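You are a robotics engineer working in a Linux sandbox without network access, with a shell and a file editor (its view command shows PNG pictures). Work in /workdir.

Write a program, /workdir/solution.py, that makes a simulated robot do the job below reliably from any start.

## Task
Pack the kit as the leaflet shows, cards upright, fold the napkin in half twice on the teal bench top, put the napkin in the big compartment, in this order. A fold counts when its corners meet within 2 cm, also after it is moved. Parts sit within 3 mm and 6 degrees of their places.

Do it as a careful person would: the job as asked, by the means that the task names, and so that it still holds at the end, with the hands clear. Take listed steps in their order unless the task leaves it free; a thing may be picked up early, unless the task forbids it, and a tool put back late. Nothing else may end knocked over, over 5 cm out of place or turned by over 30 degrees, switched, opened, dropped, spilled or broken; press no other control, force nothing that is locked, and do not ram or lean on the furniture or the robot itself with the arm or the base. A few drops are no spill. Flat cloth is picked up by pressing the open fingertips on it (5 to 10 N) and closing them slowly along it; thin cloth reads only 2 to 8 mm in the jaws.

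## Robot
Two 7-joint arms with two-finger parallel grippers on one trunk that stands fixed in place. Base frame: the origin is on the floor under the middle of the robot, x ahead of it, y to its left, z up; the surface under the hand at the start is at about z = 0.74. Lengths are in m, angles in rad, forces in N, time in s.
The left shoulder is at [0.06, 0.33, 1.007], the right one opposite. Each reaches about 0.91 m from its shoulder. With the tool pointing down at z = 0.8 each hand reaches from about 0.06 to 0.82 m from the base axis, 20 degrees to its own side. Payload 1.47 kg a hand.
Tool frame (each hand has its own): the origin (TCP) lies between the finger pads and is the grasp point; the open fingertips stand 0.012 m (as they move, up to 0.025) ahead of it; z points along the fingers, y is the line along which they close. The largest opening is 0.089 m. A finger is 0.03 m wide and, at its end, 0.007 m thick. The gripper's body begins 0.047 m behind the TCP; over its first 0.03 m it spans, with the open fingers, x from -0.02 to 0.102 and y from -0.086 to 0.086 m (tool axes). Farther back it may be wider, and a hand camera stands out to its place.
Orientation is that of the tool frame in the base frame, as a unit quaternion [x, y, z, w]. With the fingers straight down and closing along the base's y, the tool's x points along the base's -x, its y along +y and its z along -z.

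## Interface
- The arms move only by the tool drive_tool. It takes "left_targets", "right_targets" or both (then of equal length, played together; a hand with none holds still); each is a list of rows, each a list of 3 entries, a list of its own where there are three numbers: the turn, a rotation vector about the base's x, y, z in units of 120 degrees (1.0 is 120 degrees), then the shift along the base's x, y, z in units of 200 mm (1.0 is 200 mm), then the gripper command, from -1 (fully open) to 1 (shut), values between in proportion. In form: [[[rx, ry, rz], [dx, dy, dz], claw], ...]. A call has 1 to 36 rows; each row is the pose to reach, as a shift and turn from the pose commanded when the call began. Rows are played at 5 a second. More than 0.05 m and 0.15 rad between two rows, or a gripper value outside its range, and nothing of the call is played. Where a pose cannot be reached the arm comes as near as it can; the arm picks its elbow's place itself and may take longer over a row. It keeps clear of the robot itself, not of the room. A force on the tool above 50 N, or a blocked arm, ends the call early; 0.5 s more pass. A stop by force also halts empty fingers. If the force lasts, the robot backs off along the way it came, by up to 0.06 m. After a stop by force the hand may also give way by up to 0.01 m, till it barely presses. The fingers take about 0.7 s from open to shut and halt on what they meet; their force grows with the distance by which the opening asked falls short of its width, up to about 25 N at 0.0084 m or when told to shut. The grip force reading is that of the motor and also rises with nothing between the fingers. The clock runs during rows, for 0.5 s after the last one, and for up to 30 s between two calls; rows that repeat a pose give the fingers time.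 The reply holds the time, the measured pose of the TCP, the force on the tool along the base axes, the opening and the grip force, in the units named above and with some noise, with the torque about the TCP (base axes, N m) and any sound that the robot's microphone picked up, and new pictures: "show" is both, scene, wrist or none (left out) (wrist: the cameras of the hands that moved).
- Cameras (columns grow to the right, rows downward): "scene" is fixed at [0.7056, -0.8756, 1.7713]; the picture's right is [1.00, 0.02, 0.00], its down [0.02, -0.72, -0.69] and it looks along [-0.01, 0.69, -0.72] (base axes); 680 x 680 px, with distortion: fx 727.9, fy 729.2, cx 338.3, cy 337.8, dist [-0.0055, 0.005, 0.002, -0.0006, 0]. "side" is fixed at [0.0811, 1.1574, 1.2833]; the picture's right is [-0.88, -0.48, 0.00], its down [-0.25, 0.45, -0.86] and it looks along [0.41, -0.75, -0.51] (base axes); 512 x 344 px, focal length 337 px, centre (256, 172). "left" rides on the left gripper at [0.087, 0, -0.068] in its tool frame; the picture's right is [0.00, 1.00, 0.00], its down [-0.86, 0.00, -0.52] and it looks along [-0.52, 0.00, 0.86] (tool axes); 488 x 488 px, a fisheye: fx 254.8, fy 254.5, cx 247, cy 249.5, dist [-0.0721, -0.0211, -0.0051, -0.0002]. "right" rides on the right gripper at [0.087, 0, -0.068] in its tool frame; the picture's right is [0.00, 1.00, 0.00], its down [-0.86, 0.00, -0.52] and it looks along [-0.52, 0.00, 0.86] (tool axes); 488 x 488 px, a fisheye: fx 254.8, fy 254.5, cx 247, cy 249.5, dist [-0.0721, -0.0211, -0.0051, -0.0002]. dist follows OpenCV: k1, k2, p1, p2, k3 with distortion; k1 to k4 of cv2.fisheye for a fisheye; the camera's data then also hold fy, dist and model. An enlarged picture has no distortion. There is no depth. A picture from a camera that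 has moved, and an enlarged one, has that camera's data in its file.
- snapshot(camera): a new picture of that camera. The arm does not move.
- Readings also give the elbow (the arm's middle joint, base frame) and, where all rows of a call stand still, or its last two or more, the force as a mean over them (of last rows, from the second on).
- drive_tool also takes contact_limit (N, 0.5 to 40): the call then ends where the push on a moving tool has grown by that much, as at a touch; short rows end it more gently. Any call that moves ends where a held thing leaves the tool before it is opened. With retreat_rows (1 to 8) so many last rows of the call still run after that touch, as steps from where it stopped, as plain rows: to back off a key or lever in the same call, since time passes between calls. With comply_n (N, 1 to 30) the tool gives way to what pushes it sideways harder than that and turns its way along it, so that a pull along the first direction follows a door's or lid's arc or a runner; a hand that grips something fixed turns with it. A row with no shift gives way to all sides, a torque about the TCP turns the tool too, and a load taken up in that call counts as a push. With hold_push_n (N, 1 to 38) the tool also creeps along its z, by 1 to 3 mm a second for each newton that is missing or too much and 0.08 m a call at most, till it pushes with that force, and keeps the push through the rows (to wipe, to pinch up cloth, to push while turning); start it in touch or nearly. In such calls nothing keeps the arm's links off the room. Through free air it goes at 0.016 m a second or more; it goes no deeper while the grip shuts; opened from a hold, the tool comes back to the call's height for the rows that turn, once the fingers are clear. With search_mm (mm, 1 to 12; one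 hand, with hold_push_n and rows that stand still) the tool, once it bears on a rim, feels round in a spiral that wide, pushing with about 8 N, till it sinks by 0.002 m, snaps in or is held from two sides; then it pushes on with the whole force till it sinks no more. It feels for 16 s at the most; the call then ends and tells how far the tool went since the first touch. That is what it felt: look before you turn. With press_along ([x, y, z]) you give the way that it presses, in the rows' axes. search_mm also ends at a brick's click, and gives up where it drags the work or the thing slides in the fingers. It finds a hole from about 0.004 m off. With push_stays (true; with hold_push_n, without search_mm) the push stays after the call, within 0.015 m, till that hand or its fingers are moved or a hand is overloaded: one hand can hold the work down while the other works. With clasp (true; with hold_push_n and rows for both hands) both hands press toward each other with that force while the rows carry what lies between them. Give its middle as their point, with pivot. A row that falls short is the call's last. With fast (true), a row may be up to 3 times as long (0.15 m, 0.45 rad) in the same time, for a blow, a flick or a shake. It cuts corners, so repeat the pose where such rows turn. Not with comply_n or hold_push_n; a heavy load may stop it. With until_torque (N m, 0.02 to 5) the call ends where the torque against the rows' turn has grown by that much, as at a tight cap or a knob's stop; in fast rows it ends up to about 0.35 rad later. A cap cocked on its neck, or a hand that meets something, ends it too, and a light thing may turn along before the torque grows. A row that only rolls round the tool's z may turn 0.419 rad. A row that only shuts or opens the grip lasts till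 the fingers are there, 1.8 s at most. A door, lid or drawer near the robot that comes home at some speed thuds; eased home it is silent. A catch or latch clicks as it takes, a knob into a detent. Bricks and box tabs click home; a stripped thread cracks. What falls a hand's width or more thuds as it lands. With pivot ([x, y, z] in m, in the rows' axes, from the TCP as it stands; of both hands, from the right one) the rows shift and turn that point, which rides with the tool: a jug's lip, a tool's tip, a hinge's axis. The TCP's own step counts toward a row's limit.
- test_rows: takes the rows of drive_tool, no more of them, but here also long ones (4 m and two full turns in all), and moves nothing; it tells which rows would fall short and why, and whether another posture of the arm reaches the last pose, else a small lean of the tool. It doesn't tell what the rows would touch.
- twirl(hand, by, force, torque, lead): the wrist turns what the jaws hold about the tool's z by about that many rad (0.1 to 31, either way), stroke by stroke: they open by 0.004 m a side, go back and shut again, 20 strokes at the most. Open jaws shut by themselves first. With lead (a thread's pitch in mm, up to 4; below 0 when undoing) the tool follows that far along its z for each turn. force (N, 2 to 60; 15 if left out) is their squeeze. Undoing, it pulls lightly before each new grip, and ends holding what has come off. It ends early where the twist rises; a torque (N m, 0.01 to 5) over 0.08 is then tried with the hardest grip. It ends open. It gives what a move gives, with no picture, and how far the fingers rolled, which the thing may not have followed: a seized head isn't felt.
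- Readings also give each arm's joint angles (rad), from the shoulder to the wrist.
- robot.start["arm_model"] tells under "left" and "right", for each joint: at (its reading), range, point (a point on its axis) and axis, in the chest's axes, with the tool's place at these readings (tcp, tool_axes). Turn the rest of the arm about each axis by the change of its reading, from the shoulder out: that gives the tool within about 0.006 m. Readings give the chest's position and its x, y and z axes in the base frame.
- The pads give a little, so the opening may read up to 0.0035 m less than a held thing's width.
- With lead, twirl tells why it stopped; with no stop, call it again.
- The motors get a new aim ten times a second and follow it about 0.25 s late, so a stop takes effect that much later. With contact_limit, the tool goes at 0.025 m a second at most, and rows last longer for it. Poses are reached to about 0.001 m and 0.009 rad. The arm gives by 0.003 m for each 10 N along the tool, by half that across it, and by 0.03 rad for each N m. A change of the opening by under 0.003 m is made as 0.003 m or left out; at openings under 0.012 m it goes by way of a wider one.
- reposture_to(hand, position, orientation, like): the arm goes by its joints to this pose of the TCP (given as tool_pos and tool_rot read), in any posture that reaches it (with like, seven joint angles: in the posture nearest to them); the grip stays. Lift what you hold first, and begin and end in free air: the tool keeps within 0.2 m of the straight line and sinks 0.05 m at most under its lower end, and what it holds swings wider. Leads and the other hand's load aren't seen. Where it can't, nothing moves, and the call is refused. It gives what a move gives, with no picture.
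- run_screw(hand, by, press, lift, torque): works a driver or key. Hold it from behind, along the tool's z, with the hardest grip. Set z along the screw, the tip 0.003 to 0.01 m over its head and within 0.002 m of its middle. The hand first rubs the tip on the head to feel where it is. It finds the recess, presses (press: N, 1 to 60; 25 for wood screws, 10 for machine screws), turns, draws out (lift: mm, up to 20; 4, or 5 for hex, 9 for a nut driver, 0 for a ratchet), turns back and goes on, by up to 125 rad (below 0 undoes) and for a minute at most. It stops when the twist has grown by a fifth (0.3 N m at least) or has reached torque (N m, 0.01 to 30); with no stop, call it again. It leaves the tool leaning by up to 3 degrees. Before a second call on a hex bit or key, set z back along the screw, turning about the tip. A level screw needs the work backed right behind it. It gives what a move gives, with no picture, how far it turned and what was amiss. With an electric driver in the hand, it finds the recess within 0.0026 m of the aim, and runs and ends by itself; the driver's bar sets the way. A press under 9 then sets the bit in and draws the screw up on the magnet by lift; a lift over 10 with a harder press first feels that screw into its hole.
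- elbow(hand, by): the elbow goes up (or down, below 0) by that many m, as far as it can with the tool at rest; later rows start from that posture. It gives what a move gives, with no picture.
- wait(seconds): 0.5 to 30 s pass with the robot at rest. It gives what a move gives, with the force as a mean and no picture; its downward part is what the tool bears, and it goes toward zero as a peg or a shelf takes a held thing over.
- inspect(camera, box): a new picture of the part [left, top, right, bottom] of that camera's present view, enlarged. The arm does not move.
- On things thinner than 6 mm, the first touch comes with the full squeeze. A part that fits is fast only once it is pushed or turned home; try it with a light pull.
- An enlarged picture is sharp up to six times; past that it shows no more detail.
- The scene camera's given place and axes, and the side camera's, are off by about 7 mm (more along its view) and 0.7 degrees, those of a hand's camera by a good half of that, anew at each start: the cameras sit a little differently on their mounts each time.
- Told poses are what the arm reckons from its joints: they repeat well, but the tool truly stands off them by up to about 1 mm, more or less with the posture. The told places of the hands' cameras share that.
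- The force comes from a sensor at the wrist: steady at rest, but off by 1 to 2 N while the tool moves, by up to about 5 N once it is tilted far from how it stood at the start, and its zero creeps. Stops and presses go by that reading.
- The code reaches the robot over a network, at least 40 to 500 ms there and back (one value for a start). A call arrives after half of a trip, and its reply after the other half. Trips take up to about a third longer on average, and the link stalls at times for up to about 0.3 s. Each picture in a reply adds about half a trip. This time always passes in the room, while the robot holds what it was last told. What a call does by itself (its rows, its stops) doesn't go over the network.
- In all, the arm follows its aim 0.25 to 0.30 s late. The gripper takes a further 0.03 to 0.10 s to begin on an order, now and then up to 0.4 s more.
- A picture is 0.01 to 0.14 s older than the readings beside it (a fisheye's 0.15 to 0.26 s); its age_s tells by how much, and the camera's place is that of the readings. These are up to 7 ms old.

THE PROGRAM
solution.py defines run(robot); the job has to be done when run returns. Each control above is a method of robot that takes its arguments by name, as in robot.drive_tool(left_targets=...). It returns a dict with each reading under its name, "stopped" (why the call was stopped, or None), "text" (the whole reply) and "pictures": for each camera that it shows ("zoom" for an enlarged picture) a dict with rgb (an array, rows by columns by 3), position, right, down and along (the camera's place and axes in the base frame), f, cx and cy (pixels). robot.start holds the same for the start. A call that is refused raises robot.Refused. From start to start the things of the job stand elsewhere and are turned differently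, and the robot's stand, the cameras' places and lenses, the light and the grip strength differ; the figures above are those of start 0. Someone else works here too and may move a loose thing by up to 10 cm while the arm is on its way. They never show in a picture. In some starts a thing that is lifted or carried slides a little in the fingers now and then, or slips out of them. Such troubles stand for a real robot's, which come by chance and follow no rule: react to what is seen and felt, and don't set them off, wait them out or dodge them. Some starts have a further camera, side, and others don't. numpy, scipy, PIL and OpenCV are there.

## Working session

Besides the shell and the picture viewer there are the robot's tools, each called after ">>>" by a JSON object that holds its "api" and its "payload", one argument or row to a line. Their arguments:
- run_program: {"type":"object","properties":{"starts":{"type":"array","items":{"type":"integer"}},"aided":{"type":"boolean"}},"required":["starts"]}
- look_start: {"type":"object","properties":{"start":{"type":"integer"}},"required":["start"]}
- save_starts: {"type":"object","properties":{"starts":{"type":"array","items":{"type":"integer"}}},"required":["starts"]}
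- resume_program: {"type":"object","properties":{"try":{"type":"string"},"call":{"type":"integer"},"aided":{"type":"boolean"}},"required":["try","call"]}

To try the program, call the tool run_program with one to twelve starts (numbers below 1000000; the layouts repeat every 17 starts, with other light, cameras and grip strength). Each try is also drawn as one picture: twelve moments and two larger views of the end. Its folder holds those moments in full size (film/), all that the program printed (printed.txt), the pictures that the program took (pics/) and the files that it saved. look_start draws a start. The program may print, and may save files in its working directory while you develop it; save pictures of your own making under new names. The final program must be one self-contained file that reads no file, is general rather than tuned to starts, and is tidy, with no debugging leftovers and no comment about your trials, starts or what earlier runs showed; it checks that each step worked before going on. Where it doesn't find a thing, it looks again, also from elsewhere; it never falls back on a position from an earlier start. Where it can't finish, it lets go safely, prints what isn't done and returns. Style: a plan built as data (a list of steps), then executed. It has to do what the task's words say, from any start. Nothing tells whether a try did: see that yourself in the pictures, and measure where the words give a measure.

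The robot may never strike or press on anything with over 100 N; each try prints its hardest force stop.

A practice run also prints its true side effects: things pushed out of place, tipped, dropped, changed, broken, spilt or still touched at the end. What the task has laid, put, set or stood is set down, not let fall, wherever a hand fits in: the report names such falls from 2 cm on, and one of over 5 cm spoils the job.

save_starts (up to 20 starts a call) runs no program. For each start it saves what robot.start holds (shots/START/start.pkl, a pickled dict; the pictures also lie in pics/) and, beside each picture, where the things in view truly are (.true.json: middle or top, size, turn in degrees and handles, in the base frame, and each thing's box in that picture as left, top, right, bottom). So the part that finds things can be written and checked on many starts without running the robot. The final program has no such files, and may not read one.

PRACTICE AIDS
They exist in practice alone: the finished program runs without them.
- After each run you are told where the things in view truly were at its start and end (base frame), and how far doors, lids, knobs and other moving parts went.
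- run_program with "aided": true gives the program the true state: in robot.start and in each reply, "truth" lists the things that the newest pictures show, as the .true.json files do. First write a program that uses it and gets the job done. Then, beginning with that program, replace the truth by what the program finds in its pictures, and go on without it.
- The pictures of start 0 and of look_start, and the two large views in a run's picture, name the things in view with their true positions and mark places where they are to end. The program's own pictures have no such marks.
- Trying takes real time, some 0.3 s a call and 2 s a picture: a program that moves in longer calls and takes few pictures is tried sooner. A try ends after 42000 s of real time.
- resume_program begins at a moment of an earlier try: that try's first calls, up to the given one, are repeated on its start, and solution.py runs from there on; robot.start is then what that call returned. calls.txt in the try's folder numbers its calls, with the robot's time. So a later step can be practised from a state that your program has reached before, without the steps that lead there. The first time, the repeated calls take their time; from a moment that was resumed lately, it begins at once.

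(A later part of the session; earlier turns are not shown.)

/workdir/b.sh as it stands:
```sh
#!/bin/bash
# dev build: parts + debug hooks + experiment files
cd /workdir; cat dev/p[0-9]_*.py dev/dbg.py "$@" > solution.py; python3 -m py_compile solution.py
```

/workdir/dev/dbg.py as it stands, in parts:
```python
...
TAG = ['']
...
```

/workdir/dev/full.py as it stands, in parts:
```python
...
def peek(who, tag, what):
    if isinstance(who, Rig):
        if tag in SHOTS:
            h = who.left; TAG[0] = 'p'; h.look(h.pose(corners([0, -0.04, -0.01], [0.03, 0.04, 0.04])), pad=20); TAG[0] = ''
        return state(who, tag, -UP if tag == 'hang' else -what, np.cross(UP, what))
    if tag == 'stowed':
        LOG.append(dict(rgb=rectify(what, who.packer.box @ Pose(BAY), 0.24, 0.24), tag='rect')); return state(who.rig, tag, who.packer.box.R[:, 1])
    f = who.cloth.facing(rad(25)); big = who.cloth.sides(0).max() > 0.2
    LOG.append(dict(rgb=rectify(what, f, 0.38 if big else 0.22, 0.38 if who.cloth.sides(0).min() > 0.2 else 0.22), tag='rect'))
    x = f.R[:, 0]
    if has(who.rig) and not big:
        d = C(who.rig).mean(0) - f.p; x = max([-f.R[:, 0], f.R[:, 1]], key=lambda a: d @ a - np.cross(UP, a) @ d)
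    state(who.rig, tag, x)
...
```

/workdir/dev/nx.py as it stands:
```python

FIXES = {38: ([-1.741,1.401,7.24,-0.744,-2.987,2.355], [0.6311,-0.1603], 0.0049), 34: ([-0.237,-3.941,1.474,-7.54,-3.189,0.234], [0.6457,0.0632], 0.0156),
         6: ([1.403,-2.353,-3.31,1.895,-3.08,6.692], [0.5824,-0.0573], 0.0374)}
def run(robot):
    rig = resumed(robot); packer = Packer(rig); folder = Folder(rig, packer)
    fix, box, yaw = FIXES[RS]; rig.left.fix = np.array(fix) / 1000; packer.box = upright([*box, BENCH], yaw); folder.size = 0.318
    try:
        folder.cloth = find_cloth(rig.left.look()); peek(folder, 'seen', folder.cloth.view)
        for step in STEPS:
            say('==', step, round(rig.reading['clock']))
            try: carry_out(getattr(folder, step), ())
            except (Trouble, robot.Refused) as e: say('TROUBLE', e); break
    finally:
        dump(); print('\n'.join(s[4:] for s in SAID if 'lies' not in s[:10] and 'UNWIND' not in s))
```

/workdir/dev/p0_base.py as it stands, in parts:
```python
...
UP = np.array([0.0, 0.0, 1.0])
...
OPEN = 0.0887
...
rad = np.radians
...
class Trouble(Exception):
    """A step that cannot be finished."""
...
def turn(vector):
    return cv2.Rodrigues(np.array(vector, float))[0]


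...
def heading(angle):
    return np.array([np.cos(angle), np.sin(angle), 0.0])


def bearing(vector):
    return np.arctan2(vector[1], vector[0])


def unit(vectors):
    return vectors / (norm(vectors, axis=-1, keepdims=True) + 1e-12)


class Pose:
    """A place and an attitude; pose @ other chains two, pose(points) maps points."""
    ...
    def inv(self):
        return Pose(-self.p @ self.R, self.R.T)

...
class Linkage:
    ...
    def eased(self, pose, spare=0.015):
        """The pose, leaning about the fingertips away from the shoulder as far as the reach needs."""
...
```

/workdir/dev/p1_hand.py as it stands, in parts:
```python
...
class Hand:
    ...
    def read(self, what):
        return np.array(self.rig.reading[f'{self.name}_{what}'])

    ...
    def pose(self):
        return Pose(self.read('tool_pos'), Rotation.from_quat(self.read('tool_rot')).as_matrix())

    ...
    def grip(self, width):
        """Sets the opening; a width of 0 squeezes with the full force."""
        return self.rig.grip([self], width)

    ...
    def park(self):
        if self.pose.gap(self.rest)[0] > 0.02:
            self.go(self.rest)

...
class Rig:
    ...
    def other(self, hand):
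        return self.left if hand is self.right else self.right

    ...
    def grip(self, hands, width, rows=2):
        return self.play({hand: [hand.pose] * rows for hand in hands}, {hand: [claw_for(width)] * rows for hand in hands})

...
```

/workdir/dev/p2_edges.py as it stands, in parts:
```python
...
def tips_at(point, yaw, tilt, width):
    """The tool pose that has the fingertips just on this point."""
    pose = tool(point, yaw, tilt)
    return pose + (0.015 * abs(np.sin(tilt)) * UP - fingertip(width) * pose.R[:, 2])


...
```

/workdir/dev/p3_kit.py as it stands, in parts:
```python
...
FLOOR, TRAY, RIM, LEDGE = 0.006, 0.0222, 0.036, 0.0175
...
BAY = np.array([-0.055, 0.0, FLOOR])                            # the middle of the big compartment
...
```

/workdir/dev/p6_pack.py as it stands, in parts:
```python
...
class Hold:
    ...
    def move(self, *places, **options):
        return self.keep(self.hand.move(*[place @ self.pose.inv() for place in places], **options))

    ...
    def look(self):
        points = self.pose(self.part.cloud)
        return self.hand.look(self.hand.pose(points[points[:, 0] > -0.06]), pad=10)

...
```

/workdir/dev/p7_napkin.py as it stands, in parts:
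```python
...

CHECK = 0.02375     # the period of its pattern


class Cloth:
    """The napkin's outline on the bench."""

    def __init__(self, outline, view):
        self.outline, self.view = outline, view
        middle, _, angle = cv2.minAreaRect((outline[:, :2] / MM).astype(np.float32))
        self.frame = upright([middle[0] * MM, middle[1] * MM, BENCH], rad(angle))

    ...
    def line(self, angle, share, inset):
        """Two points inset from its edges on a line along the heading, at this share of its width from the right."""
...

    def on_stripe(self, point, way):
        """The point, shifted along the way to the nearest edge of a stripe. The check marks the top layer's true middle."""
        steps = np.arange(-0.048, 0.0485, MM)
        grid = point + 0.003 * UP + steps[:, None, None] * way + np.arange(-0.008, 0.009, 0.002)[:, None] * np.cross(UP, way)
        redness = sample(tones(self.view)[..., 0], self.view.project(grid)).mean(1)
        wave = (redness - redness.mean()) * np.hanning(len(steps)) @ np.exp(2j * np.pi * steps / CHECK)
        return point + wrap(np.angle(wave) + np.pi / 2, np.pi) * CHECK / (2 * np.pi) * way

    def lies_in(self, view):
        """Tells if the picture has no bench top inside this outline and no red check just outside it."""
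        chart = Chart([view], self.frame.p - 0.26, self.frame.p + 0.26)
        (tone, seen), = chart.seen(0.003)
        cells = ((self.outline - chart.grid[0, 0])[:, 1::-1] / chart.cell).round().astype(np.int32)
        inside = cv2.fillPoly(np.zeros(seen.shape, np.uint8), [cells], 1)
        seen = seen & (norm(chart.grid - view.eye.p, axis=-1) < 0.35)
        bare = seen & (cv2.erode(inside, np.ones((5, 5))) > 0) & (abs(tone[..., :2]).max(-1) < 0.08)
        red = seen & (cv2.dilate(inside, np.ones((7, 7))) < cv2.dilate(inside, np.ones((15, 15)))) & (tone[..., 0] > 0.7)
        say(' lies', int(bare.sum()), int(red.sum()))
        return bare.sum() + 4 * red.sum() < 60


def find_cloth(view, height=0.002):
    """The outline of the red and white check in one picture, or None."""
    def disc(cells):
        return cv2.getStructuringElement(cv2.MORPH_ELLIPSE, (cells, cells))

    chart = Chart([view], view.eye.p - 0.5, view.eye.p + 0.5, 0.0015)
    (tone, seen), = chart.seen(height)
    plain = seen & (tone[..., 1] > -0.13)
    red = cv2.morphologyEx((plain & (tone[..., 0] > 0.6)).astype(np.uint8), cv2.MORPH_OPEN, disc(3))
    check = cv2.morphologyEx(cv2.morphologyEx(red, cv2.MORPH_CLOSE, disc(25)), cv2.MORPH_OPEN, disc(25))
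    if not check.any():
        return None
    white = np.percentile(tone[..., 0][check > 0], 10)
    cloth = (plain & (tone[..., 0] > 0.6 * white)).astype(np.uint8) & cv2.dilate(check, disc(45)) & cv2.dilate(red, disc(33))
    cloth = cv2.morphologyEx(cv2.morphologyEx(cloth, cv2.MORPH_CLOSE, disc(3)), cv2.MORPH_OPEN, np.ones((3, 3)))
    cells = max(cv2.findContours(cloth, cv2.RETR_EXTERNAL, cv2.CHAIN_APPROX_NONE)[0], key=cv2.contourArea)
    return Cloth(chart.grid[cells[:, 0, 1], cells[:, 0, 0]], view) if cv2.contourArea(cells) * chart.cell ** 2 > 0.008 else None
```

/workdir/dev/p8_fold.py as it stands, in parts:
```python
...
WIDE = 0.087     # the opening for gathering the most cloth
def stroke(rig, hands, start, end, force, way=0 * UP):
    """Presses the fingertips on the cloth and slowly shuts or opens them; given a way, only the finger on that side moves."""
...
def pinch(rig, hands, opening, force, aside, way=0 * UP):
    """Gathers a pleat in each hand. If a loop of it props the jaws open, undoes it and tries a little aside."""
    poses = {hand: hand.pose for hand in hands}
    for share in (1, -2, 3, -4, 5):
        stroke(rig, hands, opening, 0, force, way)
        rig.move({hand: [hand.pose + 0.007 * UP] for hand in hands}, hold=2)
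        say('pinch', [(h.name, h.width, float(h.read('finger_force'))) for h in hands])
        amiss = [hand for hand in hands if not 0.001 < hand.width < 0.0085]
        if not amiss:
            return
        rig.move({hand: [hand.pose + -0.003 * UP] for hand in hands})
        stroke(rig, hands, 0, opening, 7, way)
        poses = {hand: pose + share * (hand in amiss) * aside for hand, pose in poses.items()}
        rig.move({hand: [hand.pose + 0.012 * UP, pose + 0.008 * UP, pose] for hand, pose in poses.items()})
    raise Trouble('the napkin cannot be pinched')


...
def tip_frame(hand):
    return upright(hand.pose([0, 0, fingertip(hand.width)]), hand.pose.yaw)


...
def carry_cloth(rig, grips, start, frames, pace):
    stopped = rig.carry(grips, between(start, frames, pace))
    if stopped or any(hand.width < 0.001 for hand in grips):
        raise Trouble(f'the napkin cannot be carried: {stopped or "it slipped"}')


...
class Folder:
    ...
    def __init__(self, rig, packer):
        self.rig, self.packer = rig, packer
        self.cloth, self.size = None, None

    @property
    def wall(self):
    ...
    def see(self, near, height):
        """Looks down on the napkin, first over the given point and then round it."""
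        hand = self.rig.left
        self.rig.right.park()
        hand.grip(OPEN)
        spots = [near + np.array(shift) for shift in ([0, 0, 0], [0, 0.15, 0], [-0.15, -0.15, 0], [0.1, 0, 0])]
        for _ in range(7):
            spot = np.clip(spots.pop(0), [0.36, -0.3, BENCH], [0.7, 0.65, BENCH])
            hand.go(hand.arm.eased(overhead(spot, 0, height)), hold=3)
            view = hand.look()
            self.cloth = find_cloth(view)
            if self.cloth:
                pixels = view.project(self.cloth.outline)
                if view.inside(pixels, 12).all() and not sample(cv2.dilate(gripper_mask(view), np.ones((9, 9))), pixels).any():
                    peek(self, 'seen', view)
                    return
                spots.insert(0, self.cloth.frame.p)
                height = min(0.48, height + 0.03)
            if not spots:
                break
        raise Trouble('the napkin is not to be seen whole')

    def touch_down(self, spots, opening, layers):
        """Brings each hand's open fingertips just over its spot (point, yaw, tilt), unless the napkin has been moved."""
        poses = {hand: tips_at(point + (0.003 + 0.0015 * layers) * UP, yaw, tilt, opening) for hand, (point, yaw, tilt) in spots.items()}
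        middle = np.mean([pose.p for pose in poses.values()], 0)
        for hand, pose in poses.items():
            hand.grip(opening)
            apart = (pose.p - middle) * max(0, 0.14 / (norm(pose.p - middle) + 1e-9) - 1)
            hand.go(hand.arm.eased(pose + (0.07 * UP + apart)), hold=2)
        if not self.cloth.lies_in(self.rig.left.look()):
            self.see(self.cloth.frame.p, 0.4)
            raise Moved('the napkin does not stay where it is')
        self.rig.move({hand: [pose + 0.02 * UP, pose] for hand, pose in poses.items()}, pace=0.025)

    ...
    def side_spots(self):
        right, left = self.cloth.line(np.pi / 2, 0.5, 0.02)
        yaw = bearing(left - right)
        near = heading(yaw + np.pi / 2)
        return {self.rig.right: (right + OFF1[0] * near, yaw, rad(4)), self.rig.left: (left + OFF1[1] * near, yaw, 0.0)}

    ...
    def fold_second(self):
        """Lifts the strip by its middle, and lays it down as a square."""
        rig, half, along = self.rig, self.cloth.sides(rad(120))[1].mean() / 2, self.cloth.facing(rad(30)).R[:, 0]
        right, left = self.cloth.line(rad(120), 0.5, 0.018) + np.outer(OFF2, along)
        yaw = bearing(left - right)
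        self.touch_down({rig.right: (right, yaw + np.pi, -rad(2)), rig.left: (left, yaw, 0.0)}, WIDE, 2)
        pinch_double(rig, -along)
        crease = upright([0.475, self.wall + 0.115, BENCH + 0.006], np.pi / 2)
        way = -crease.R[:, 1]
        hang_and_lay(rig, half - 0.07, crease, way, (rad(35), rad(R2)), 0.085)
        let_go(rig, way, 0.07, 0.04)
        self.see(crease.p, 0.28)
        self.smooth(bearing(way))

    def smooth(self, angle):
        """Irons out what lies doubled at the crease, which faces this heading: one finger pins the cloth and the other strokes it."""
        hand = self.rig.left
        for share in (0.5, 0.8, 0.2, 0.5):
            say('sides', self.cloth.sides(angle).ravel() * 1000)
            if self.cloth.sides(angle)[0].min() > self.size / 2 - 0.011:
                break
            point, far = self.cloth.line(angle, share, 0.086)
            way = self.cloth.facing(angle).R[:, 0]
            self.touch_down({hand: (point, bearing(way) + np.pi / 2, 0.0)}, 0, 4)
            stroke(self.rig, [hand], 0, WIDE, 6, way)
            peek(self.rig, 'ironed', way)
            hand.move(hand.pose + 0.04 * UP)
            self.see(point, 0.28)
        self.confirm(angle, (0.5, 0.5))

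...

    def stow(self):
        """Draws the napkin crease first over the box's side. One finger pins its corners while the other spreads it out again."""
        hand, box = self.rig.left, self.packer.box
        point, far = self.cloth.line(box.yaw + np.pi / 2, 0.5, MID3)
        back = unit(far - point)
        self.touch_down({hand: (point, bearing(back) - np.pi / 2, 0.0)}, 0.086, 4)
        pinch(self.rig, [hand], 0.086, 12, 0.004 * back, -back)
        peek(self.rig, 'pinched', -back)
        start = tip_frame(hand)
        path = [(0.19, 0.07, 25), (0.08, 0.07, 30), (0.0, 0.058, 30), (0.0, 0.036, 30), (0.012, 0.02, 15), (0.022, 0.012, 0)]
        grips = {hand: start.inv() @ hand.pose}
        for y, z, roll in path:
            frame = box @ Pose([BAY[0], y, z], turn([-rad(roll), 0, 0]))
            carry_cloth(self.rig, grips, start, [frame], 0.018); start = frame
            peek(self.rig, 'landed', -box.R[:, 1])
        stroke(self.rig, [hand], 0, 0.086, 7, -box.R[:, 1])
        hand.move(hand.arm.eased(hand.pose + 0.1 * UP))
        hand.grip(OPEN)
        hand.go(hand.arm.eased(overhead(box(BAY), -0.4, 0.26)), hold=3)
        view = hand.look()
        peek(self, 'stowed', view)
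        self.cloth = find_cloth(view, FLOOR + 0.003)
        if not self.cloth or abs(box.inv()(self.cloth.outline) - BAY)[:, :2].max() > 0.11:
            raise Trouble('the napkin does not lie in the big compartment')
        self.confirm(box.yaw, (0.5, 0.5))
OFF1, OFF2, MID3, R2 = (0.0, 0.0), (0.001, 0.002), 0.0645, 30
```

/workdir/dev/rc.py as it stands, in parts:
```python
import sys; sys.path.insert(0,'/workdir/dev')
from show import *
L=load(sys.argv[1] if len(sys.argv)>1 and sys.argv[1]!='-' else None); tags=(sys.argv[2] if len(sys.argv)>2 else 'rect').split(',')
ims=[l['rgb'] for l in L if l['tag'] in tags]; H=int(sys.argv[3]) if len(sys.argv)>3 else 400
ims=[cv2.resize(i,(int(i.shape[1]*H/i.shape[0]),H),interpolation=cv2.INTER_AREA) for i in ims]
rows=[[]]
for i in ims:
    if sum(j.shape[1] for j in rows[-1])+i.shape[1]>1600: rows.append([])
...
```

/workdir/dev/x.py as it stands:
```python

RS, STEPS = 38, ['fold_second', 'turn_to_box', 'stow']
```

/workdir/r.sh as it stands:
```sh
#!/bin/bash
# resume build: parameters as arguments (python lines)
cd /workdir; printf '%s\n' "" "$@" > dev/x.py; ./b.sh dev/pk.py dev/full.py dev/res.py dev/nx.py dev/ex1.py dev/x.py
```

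>>> {"api": "resume_program", "payload": {
  "try": "055_start38",
  "call": 68,
  "aided": true
}}

```text
start 38: the program ran to its end; ended at 325 s after 101 calls; force stops 0; side effects: none; picture: runs/062_start38/film.png
truly, at the start (base frame, m): gift box middle [0.631, -0.161, 0.758], turned -90.0 degrees; dill seed jar middle [0.597, -0.43, 0.773], turned 55.0 degrees; mustard seed jar middle [0.303, -0.295, 0.773], turned -2.0 degrees; chilli flake jar middle [0.916, -0.206, 0.773], turned -141.0 degrees; peppercorn jar middle [0.402, -0.322, 0.773], turned 72.0 degrees; garlic bulb middle [0.419, -0.427, 0.766], turned -168.0 degrees; salt pot middle [0.703, -0.442, 0.769], turned 52.0 degrees; vinegar bottle middle [0.656, -0.549, 0.793], turned -92.0 degrees; wooden tamper middle [0.495, -0.56, 0.785], turned 176.0 degrees; box divider middle [0.576, -0.321, 0.767], turned 1.0 degrees; gift card middle [0.746, -0.319, 0.773], turned 1.0 degrees; kit price ticket middle [0.822, -0.39, 0.769], turned -72.0 degrees; napkin middle [0.563, 0.199, 0.742], its own corners [[0.405, 0.349, 0.741], [0.414, 0.043, 0.741], [0.721, 0.045, 0.741], [0.712, 0.36, 0.741]], 92% lying open; teal bench top top [0.613, -0.01, 0.74], turned -90.0 degrees; big compartment top [0.575, -0.161, 0.746], turned -90.0 degrees; pickling kit leaflet middle [0.931, 0.118, 0.873], turned -90.0 degrees
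truly, at the end (base frame, m): gift box middle [0.631, -0.161, 0.758], turned -90.0 degrees; dill seed jar middle [0.597, -0.43, 0.773], turned 55.0 degrees; mustard seed jar middle [0.303, -0.295, 0.773], turned -2.0 degrees; chilli flake jar middle [0.916, -0.206, 0.773], turned -141.0 degrees; peppercorn jar middle [0.402, -0.322, 0.773], turned 72.0 degrees; garlic bulb middle [0.419, -0.427, 0.766], turned -168.0 degrees; salt pot middle [0.703, -0.442, 0.769], turned 52.0 degrees; vinegar bottle middle [0.656, -0.549, 0.793], turned -92.0 degrees; wooden tamper middle [0.495, -0.56, 0.785], turned 176.0 degrees; box divider middle [0.576, -0.321, 0.767], turned 1.0 degrees; gift card middle [0.746, -0.319, 0.773], turned 1.0 degrees; kit price ticket middle [0.822, -0.39, 0.769], turned -72.0 degrees; napkin middle [0.58, -0.205, 0.755], its own corners [[0.659, -0.194, 0.747], [0.653, -0.171, 0.748], [0.654, -0.186, 0.748], [0.658, -0.189, 0.747]], 10% lying open; teal bench top top [0.613, -0.01, 0.74], turned -90.0 degrees; big compartment top [0.575, -0.161, 0.746], turned -90.0 degrees; divider rack middle [0.631, -0.321, 0.748], turned 1.0 degrees
seen STRIP lower-top A [-4,0] B [-6,-3]
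== fold_second 130
 stroke [(0.0176, 1.6, 11.6), (0.0188, 1.8, 11.4)] 165.00
tipped STRIP lower-top A [-3,1] B [-5,-3]
 stroke [(0.0064, 15.6, 13.0), (0.0116, 27.6, 11.3)] 177.10
pinched SQUARE along [7,-182,-184] across [-3,3,4] MAX 192 0.31 179
hang SQUARE along [15,2,1] across [-6,4,4] MAX 23 0.07 184
laid SQUARE along [12,-4,-7] across [-6,4,4] MAX 21 0.20 188
seen SQUARE along [12,-4,-7] across [-6,3,4] MAX 21 0.23 218
sides [135.3,145.8,153.8,153.4]
 stroke [(0.0881, 3.0, 6.7)] 236.50
ironed SQUARE along [11,-2,-5] across [-5,3,4] MAX 18 0.26 236
seen SQUARE along [11,-2,-5] across [-5,3,4] MAX 18 0.26 248
sides [154.6,161.0,159.3,153.0]
excess [-4.4,2.0,0.3,-6.0]
== turn_to_box 248
seen SQUARE along [14,1,-2] across [-6,2,3] MAX 18 0.26 275
excess [-4.4,2.9,1.8,-7.4]
== stow 275
 stroke [(0.0043, 28.2, 13.0)] 290.80
pinch [('left', 0.0043, 27.8)]
pinched SQUARE along [13,0,-3] across [-1,8,10] MAX 19 0.16 292
landed SQUARE along [-7,-14,-25] across [4,8,9] MAX 28 0.08 295
landed SQUARE along [10,10,10] across [0,3,2] MAX 11 0.13 298
landed SQUARE along [10,7,2] across [-1,3,4] MAX 10 0.11 301
landed SQUARE along [10,8,2] across [-1,2,3] MAX 10 0.11 303
landed SQUARE along [-8,-10,-16] across [-1,3,4] MAX 17 0.11 305
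landed SQUARE along [-15,-18,-24] across [1,5,6] MAX 25 0.11 307
 stroke [(0.0868, 0.6, 3.0)] 313.00
stowed SQUARE along [-15,-18,-23] across [1,5,6] MAX 24 0.10 324
excess [6.1,1.8,-94.5,-98.2]
TROUBLE the napkin does not lie neatly folded
```

```bash
cd /workdir && python3 dev/rc.py - p,z,rect 300
```

```text
(no output)
```

View /tmp/m1.png

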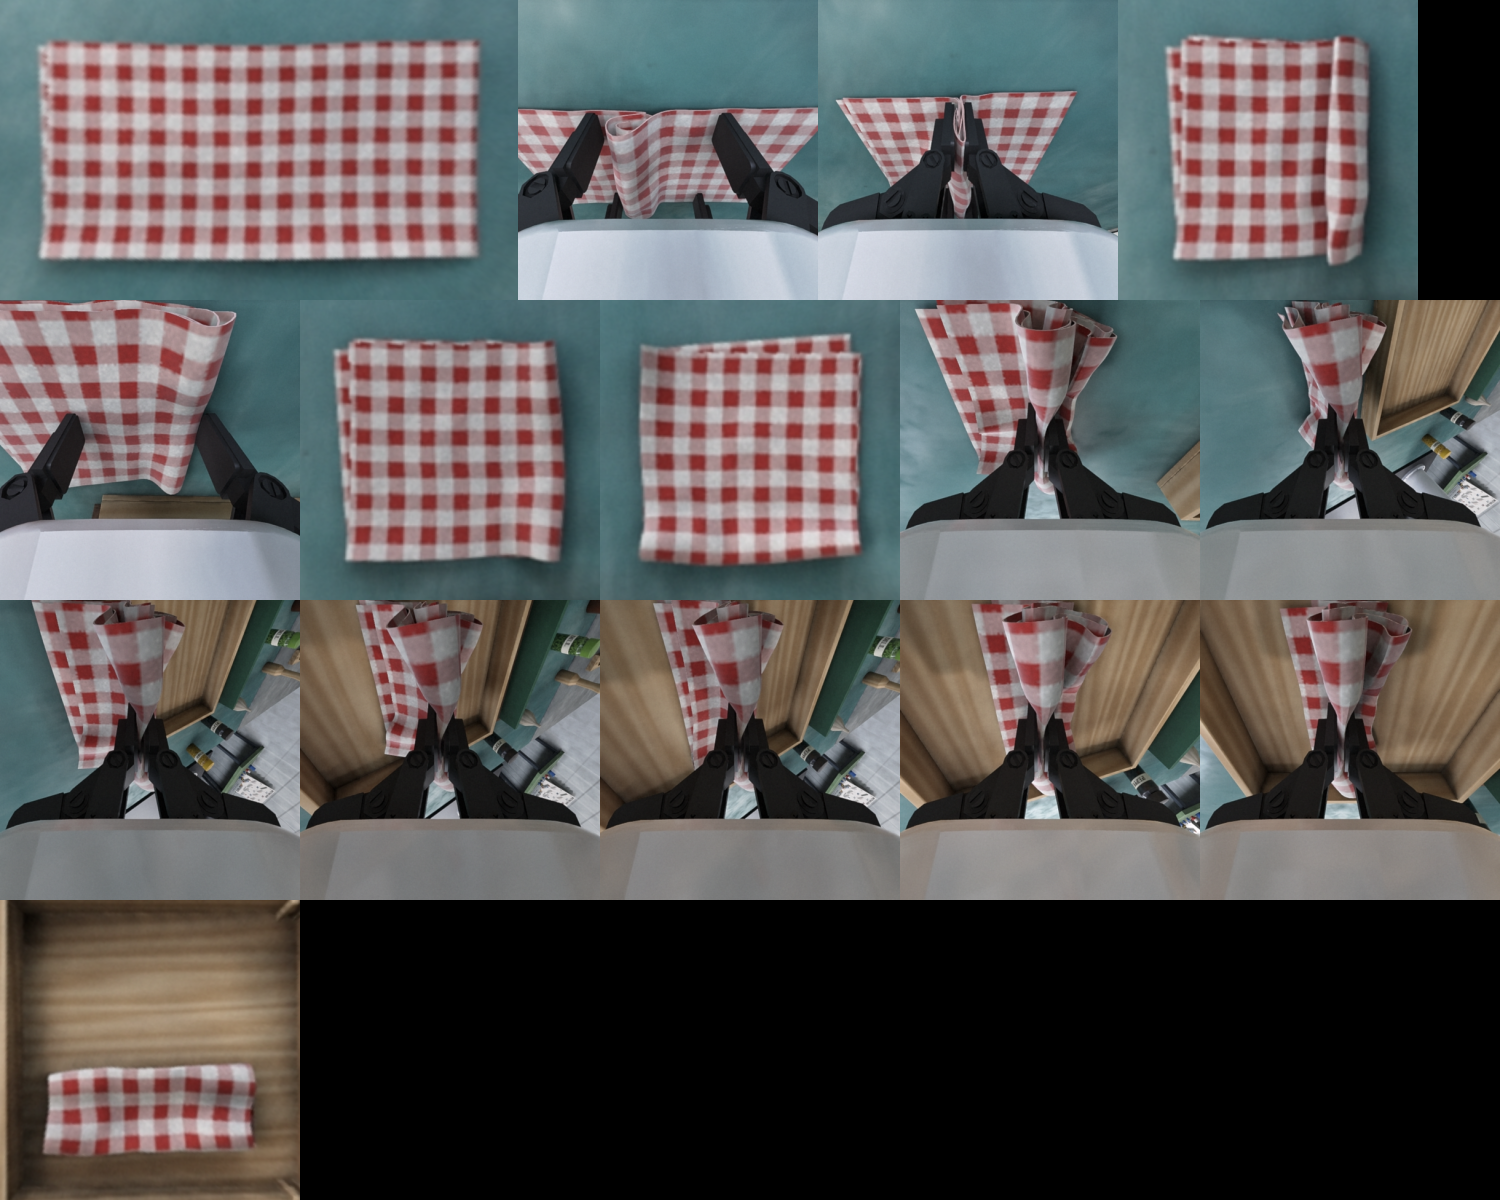

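```bash
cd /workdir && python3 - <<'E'
s=open('dev/p8_fold.py').read()
s=s.replace("path = [(0.19, 0.07, 25), (0.08, 0.07, 30), (0.0, 0.058, 30), (0.0, 0.036, 30), (0.012, 0.02, 15), (0.022, 0.012, 0)]",
"path = [(0.17, 0.066, 30), (0.085, 0.066, 30), (0.008, 0.032, 30), (0.014, 0.019, 22), (0.018, 0.012, 0)]")
s=s.replace('''    poses = {hand: hand.pose for hand in hands}
    for share in (1, -2, 3, -4, 5):
''','''    poses = {hand: [hand.pose + share * aside for share in (0, 1, -1, 0.5, -0.5, 0)] for hand in hands}
    for _ in range(5):
''')
s=s.replace('''        poses = {hand: pose + share * (hand in amiss) * aside for hand, pose in poses.items()}
        rig.move({hand: [hand.pose + 0.012 * UP, pose + 0.008 * UP, pose] for hand, pose in poses.items()})
''','''        poses = {hand: left[hand in amiss:] for hand, left in poses.items()}
        rig.move({hand: [hand.pose + 0.012 * UP, left[0] + 0.008 * UP, left[0]] for hand, left in poses.items()})
''')
s=s.replace(" + np.outer(OFF2, along)","").replace("OFF1, OFF2, MID3, R2 = (0.0, 0.0), (0.001, 0.002), 0.0645, 30\n","").replace("rad(R2)","rad(30)").replace("MID3","0.0645")
s=s.replace('''        near = heading(yaw + np.pi / 2)
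        return {self.rig.right: (right + OFF1[0] * near, yaw, rad(4)), self.rig.left: (left + OFF1[1] * near, yaw, 0.0)}''','''        return {self.rig.right: (right, yaw, rad(4)), self.rig.left: (left, yaw, 0.0)}''')
open('dev/p8_fold.py','w').write(s)
s=open('dev/p7_napkin.py').read()
a=s.index("    def on_stripe"); b=s.index("    def lies_in")
open('dev/old_stripe.py','w').write(s[a:b])
s=s[:a]+s[b:]
s=s.replace('CHECK = 0.02375     # the period of its pattern\n\n\n','').replace("def __init__(self, outline, view):\n        self.outline, self.view = outline, view","def __init__(self, outline):\n        self.outline = outline").replace("cells[:, 0, 0]], view) if","cells[:, 0, 0]]) if")
open('dev/p7_napkin.py','w').write(s)
s=open('dev/nx.py').read()
s=s.replace("folder.cloth = find_cloth(rig.left.look()); peek(folder, 'seen', folder.cloth.view)","view = rig.left.look(); folder.cloth = find_cloth(view); peek(folder, 'seen', view)")
open('dev/nx.py','w').write(s)
E
tail -3 dev/p8_fold.py; grep -n "27[3-7]\.[0-9] s" runs/062_start38/calls.txt; head -3 runs/062_start38/calls.txt; ./r.sh "RS, STEPS = 38, ['stow']"
```

```text
        if not self.cloth or abs(box.inv()(self.cloth.outline) - BAY)[:, :2].max() > 0.11:
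            raise Trouble('the napkin does not lie in the big compartment')
        self.confirm(box.yaw, (0.5, 0.5))
137:137 273.6 s drive_tool
138:138 275.3 s drive_tool
139:139 275.7 s snapshot
140:140 277.3 s drive_tool
1 3.8 s reposture_to
2 7.5 s reposture_to
3 8.6 s drive_tool
```

>>> {"api": "resume_program", "payload": {
  "try": "062_start38",
  "call": 139,
  "aided": true
}}

```text
start 38: the program ran to its end; ended at 369 s after 44 calls; force stops 0; side effects: none; picture: runs/063_start38/film.png
truly, at the start (base frame, m): gift box middle [0.631, -0.161, 0.758], turned -90.0 degrees; dill seed jar middle [0.597, -0.43, 0.773], turned 55.0 degrees; mustard seed jar middle [0.303, -0.295, 0.773], turned -2.0 degrees; chilli flake jar middle [0.916, -0.206, 0.773], turned -141.0 degrees; peppercorn jar middle [0.402, -0.322, 0.773], turned 72.0 degrees; garlic bulb middle [0.419, -0.427, 0.766], turned -168.0 degrees; salt pot middle [0.703, -0.442, 0.769], turned 52.0 degrees; vinegar bottle middle [0.656, -0.549, 0.793], turned -92.0 degrees; wooden tamper middle [0.495, -0.56, 0.785], turned 176.0 degrees; box divider middle [0.576, -0.321, 0.767], turned 1.0 degrees; gift card middle [0.746, -0.319, 0.773], turned 1.0 degrees; kit price ticket middle [0.822, -0.39, 0.769], turned -72.0 degrees; napkin middle [0.563, 0.199, 0.742], its own corners [[0.405, 0.349, 0.741], [0.414, 0.043, 0.741], [0.721, 0.045, 0.741], [0.712, 0.36, 0.741]], 92% lying open; teal bench top top [0.613, -0.01, 0.74], turned -90.0 degrees; big compartment top [0.575, -0.161, 0.746], turned -90.0 degrees; pickling kit leaflet middle [0.931, 0.118, 0.873], turned -90.0 degrees
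truly, at the end (base frame, m): gift box middle [0.631, -0.161, 0.758], turned -90.0 degrees; dill seed jar middle [0.597, -0.43, 0.773], turned 55.0 degrees; mustard seed jar middle [0.303, -0.295, 0.773], turned -2.0 degrees; chilli flake jar middle [0.916, -0.206, 0.773], turned -141.0 degrees; peppercorn jar middle [0.402, -0.322, 0.773], turned 72.0 degrees; garlic bulb middle [0.419, -0.427, 0.766], turned -168.0 degrees; salt pot middle [0.703, -0.442, 0.769], turned 52.0 degrees; vinegar bottle middle [0.656, -0.549, 0.793], turned -92.0 degrees; wooden tamper middle [0.495, -0.56, 0.785], turned 176.0 degrees; box divider middle [0.576, -0.321, 0.767], turned 1.0 degrees; gift card middle [0.746, -0.319, 0.773], turned 1.0 degrees; kit price ticket middle [0.822, -0.39, 0.769], turned -72.0 degrees; napkin middle [0.583, -0.161, 0.756], its own corners [[0.656, -0.1, 0.747], [0.647, -0.091, 0.75], [0.646, -0.093, 0.749], [0.657, -0.101, 0.747]], 20% lying open; teal bench top top [0.613, -0.01, 0.74], turned -90.0 degrees; big compartment top [0.575, -0.161, 0.746], turned -90.0 degrees; divider rack middle [0.631, -0.321, 0.748], turned 1.0 degrees
seen SQUARE along [14,1,-2] across [-6,2,3] MAX 18 0.26 276
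== stow 276
 stroke [(0.0104, 26.5, 12.2)] 291.50
pinch [('left', 0.0099, 25.8)]
 stroke [(0.0868, 2.8, 7.2)] 299.80
 stroke [(0.0112, 27.6, 12.4)] 307.00
pinch [('left', 0.0108, 26.5)]
 stroke [(0.0868, 2.9, 7.2)] 315.30
 stroke [(0.0104, 28.0, 13.0)] 322.50
pinch [('left', 0.0104, 28.1)]
 stroke [(0.086, 2.1, 6.8)] 330.80
 stroke [(0.0056, 21.1, 12.0)] 338.10
pinch [('left', 0.0052, 20.2)]
pinched SQUARE along [1,-11,-13] across [1,12,14] MAX 19 0.14 340
landed SQUARE along [-4,-10,-12] across [-1,14,13] MAX 18 0.09 343
landed SQUARE along [-3,-10,-9] across [1,16,16] MAX 19 0.12 346
landed SQUARE along [-7,-15,-14] across [8,21,20] MAX 26 0.12 348
landed SQUARE along [-8,-16,-16] across [4,17,16] MAX 24 0.13 350
landed SQUARE along [-8,-16,-15] across [5,17,17] MAX 24 0.13 353
 stroke [(0.0816, 0.0, 0.6)] 358.40
stowed SQUARE along [-2,-10,-9] across [-1,10,9] MAX 14 0.20 368
excess [-3.6,-11.1,-34.5,-58.4]
TROUBLE the napkin does not lie neatly folded
```

```bash
cd /workdir && python3 dev/rc.py - p,z,rect 300
```

```text
(no output)
```

View /tmp/m1.png

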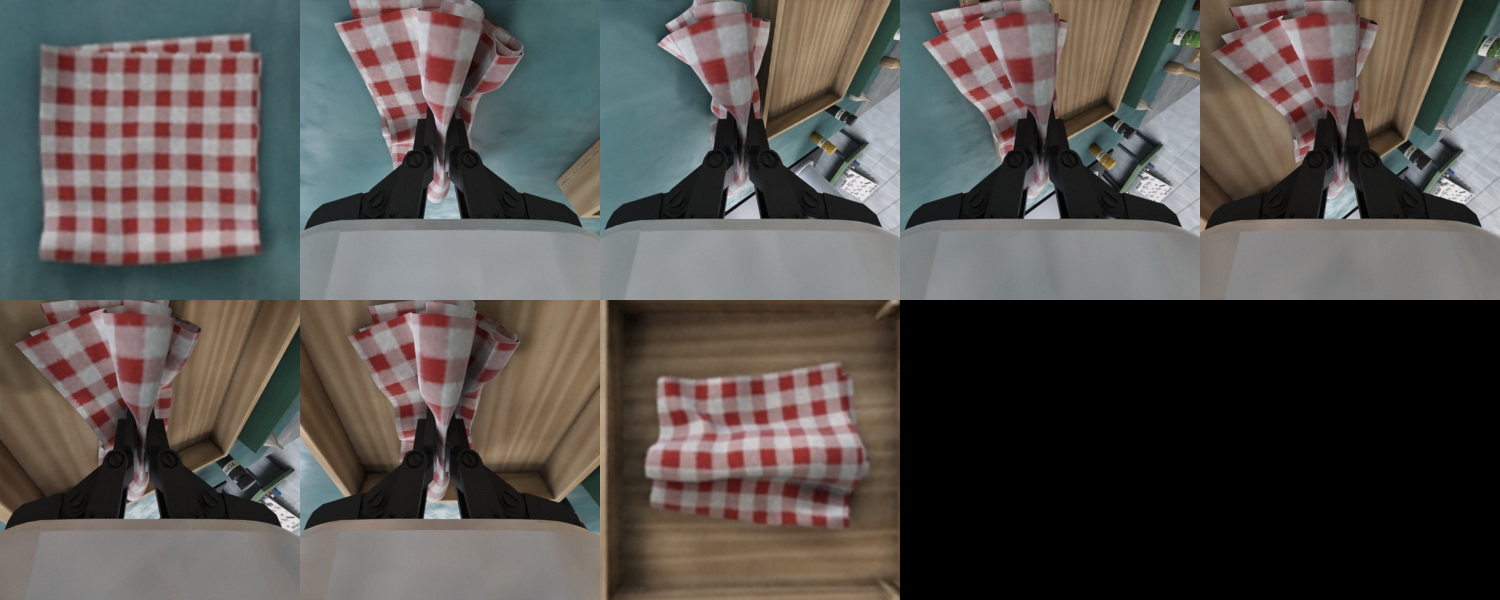

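```bash
cd /workdir && python3 - <<'E'
s=open('dev/p8_fold.py').read()
s=s.replace('''        self.cloth, self.size = None, None
''','''        self.cloth, self.size = None, None
        self.hand, self.level = rig.left, 0.0      # the hand that looks at it, and the height of what it lies on
''')
s=s.replace('''        hand = self.rig.left
        self.rig.right.park()
        hand.grip(OPEN)
        spots =''','''        hand = self.hand
        self.rig.other(hand).park()
        hand.grip(OPEN)
        spots =''')
s=s.replace("self.cloth = find_cloth(view)\n","self.cloth = find_cloth(view, self.level + 0.002)\n")
s=s.replace("tips_at(point + (0.003 + 0.0015 * layers) * UP,","tips_at(point + (self.level + 0.003 + 0.0015 * layers) * UP,")
s=s.replace("self.cloth.lies_in(self.rig.left.look())","self.cloth.lies_in(self.hand.look())")
s=s.replace('''one finger pins the cloth and the other strokes it."""
        hand = self.rig.left
''','''one finger pins the cloth and the other strokes it."""
        hand = self.hand
''')
s=s.replace('''            self.touch_down({hand: (point, bearing(way) + np.pi / 2, 0.0)}, 0, 4)''','''            self.touch_down({hand: (point, bearing(way) + np.pi / 2, 0.0)}, 0, 4)''')
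a=s.index("    def stow(self):")
s=s[:a]+'''    def stow(self):
        """Draws the napkin crease first over the box's side. One finger pins its corners while the other spreads it out again."""
        rig, box = self.rig, self.packer.box
        point, far = self.cloth.line(box.yaw + np.pi / 2, 0.5, MID3)
        back, ends = unit(far - point), [tips_at(spot, box.yaw, 0.0, WIDE) for spot in (point, box([BAY[0], -0.03, 0]))]
        hand = self.hand = max(rig.hands, key=lambda hand: min(map(hand.arm.spare, ends)))
        rig.other(hand).park()
        self.touch_down({hand: (point, bearing(back) - np.pi / 2, 0.0)}, WIDE, 4)
        pinch(rig, [hand], WIDE, 12, 0.004 * back, -back)
        peek(rig, 'pinched', -back)
        start = tip_frame(hand)
        path = [(0.17, 0.066, 30), (0.085, 0.066, 30), (0.008, 0.032, 30), (0.014, 0.019, 22), (0.018, 0.012, 0)]
        frames = [box @ Pose([BAY[0], y, z], turn([-rad(roll), 0, 0])) for y, z, roll in path]
        carry_cloth(rig, {hand: start.inv() @ hand.pose}, start, frames, 0.018)
        peek(rig, 'landed', -box.R[:, 1])
        stroke(rig, [hand], 0, WIDE, 7, -box.R[:, 1])
        hand.move(hand.arm.eased(hand.pose + 0.1 * UP))
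        self.level = FLOOR
        self.see(box(BAY), 0.26)
        self.smooth(box.yaw - np.pi / 2)
        peek(self, 'stowed', self.hand.look())
        if abs(box.inv()(self.cloth.outline) - BAY)[:, :2].max() > 0.11:
            raise Trouble('the napkin does not lie in the big compartment')
MID3, JAM = 0.0645, 0.0085
'''
s=s.replace("hand.width < 0.0085]","hand.width < JAM]")
open('dev/p8_fold.py','w').write(s)
s=open('dev/full.py').read()
s=s.replace("h = who.left; TAG","h = min(who.hands, key=lambda h: h.pose.p[2] - 0.02 * h.side); TAG")
open('dev/full.py','w').write(s)
E
./r.sh "RS, STEPS = 38, ['stow']" "MID3, JAM = 0.061, 0.015" "Cloth.lies_in = lambda *a: True"
```

```text
(no output)
```

>>> {"api": "resume_program", "payload": {
  "try": "062_start38",
  "call": 139,
  "aided": true
}}

```text
start 38: the program ran to its end; ended at 332 s after 30 calls; force stops 0; side effects: none; picture: runs/064_start38/film.png
truly, at the start (base frame, m): gift box middle [0.631, -0.161, 0.758], turned -90.0 degrees; dill seed jar middle [0.597, -0.43, 0.773], turned 55.0 degrees; mustard seed jar middle [0.303, -0.295, 0.773], turned -2.0 degrees; chilli flake jar middle [0.916, -0.206, 0.773], turned -141.0 degrees; peppercorn jar middle [0.402, -0.322, 0.773], turned 72.0 degrees; garlic bulb middle [0.419, -0.427, 0.766], turned -168.0 degrees; salt pot middle [0.703, -0.442, 0.769], turned 52.0 degrees; vinegar bottle middle [0.656, -0.549, 0.793], turned -92.0 degrees; wooden tamper middle [0.495, -0.56, 0.785], turned 176.0 degrees; box divider middle [0.576, -0.321, 0.767], turned 1.0 degrees; gift card middle [0.746, -0.319, 0.773], turned 1.0 degrees; kit price ticket middle [0.822, -0.39, 0.769], turned -72.0 degrees; napkin middle [0.563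, 0.199, 0.742], its own corners [[0.405, 0.349, 0.741], [0.414, 0.043, 0.741], [0.721, 0.045, 0.741], [0.712, 0.36, 0.741]], 92% lying open; teal bench top top [0.613, -0.01, 0.74], turned -90.0 degrees; big compartment top [0.575, -0.161, 0.746], turned -90.0 degrees; pickling kit leaflet middle [0.931, 0.118, 0.873], turned -90.0 degrees
truly, at the end (base frame, m): gift box middle [0.631, -0.161, 0.758], turned -90.0 degrees; dill seed jar middle [0.597, -0.43, 0.773], turned 55.0 degrees; mustard seed jar middle [0.303, -0.295, 0.773], turned -2.0 degrees; chilli flake jar middle [0.916, -0.206, 0.773], turned -141.0 degrees; peppercorn jar middle [0.402, -0.322, 0.773], turned 72.0 degrees; garlic bulb middle [0.419, -0.427, 0.766], turned -168.0 degrees; salt pot middle [0.703, -0.442, 0.769], turned 52.0 degrees; vinegar bottle middle [0.656, -0.549, 0.793], turned -92.0 degrees; wooden tamper middle [0.495, -0.56, 0.785], turned 176.0 degrees; box divider middle [0.576, -0.321, 0.767], turned 1.0 degrees; gift card middle [0.746, -0.319, 0.773], turned 1.0 degrees; kit price ticket middle [0.822, -0.39, 0.769], turned -72.0 degrees; napkin middle [0.579, -0.164, 0.749], its own corners [[0.659, -0.088, 0.747], [0.656, -0.096, 0.75], [0.651, -0.084, 0.749], [0.659, -0.089, 0.748]], 25% lying open; teal bench top top [0.613, -0.01, 0.74], turned -90.0 degrees; big compartment top [0.575, -0.161, 0.746], turned -90.0 degrees; divider rack middle [0.631, -0.321, 0.748], turned 1.0 degrees
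seen SQUARE along [14,1,-2] across [-6,2,3] MAX 18 0.26 276
== stow 276
 stroke [(0.006, 16.4, 11.8)] 306.10
pinch [('right', 0.0048, 27.9)]
pinched SQUARE along [13,2,-2] across [-3,7,9] MAX 19 0.16 308
landed SQUARE along [13,8,9] across [-3,4,4] MAX 13 0.16 315
 stroke [(0.0876, 2.6, 6.8)] 321.60
seen SQUARE along [12,7,8] across [-5,3,3] MAX 13 0.25 330
sides [150.0,151.6,154.6,158.3]
excess [-9.0,-7.4,-4.4,-0.7]
stowed SQUARE along [12,7,8] across [-5,3,3] MAX 13 0.25 330
```

```bash
cd /workdir && python3 dev/rc.py - p,z,rect 300
```

```text
(no output)
```

View /tmp/m1.png

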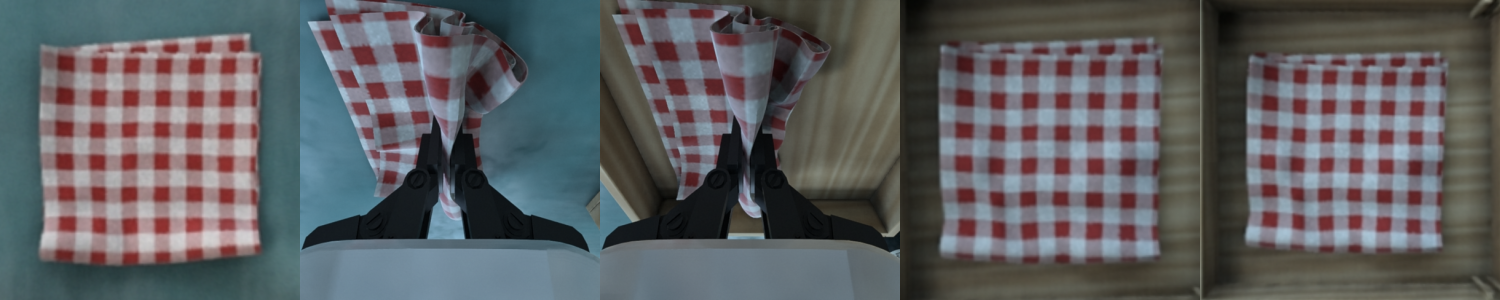

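```bash
cd /workdir && ./r.sh "RS, STEPS = 38, ['stow']" "MID3, JAM = 0.067, 0.015" "Cloth.lies_in = lambda *a: True"
```

```text
(no output)
```

>>> {"api": "resume_program", "payload": {
  "try": "062_start38",
  "call": 139,
  "aided": true
}}

```text
start 38: the program ran to its end; ended at 331 s after 30 calls; force stops 0; side effects: none; picture: runs/065_start38/film.png
truly, at the start (base frame, m): gift box middle [0.631, -0.161, 0.758], turned -90.0 degrees; dill seed jar middle [0.597, -0.43, 0.773], turned 55.0 degrees; mustard seed jar middle [0.303, -0.295, 0.773], turned -2.0 degrees; chilli flake jar middle [0.916, -0.206, 0.773], turned -141.0 degrees; peppercorn jar middle [0.402, -0.322, 0.773], turned 72.0 degrees; garlic bulb middle [0.419, -0.427, 0.766], turned -168.0 degrees; salt pot middle [0.703, -0.442, 0.769], turned 52.0 degrees; vinegar bottle middle [0.656, -0.549, 0.793], turned -92.0 degrees; wooden tamper middle [0.495, -0.56, 0.785], turned 176.0 degrees; box divider middle [0.576, -0.321, 0.767], turned 1.0 degrees; gift card middle [0.746, -0.319, 0.773], turned 1.0 degrees; kit price ticket middle [0.822, -0.39, 0.769], turned -72.0 degrees; napkin middle [0.563, 0.199, 0.742], its own corners [[0.405, 0.349, 0.741], [0.414, 0.043, 0.741], [0.721, 0.045, 0.741], [0.712, 0.36, 0.741]], 92% lying open; teal bench top top [0.613, -0.01, 0.74], turned -90.0 degrees; big compartment top [0.575, -0.161, 0.746], turned -90.0 degrees; pickling kit leaflet middle [0.931, 0.118, 0.873], turned -90.0 degrees
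truly, at the end (base frame, m): gift box middle [0.631, -0.161, 0.758], turned -90.0 degrees; dill seed jar middle [0.597, -0.43, 0.773], turned 55.0 degrees; mustard seed jar middle [0.303, -0.295, 0.773], turned -2.0 degrees; chilli flake jar middle [0.916, -0.206, 0.773], turned -141.0 degrees; peppercorn jar middle [0.402, -0.322, 0.773], turned 72.0 degrees; garlic bulb middle [0.419, -0.427, 0.766], turned -168.0 degrees; salt pot middle [0.703, -0.442, 0.769], turned 52.0 degrees; vinegar bottle middle [0.656, -0.549, 0.793], turned -92.0 degrees; wooden tamper middle [0.495, -0.56, 0.785], turned 176.0 degrees; box divider middle [0.576, -0.321, 0.767], turned 1.0 degrees; gift card middle [0.746, -0.319, 0.773], turned 1.0 degrees; kit price ticket middle [0.822, -0.39, 0.769], turned -72.0 degrees; napkin middle [0.579, -0.18, 0.753], its own corners [[0.66, -0.117, 0.747], [0.656, -0.11, 0.751], [0.652, -0.098, 0.749], [0.659, -0.115, 0.747]], 25% lying open; teal bench top top [0.613, -0.01, 0.74], turned -90.0 degrees; big compartment top [0.575, -0.161, 0.746], turned -90.0 degrees; divider rack middle [0.631, -0.321, 0.748], turned 1.0 degrees
seen SQUARE along [14,1,-2] across [-6,2,3] MAX 18 0.26 276
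== stow 276
 stroke [(0.0041, 28.3, 11.9)] 306.10
pinch [('right', 0.0036, 27.9)]
pinched SQUARE along [12,-6,-6] across [1,8,9] MAX 19 0.14 308
landed SQUARE along [11,-9,-11] across [-2,3,3] MAX 23 0.13 315
 stroke [(0.0844, 3.3, 8.1)] 321.20
seen SQUARE along [12,-5,-7] across [-4,3,4] MAX 21 0.25 330
sides [152.0,154.5,160.6,149.3]
excess [-7.0,-4.5,1.6,-9.7]
stowed SQUARE along [12,-5,-7] across [-4,3,4] MAX 21 0.25 330
```

```bash
cd /workdir && python3 dev/rc.py - p,z,rect 300
```

```text
(no output)
```

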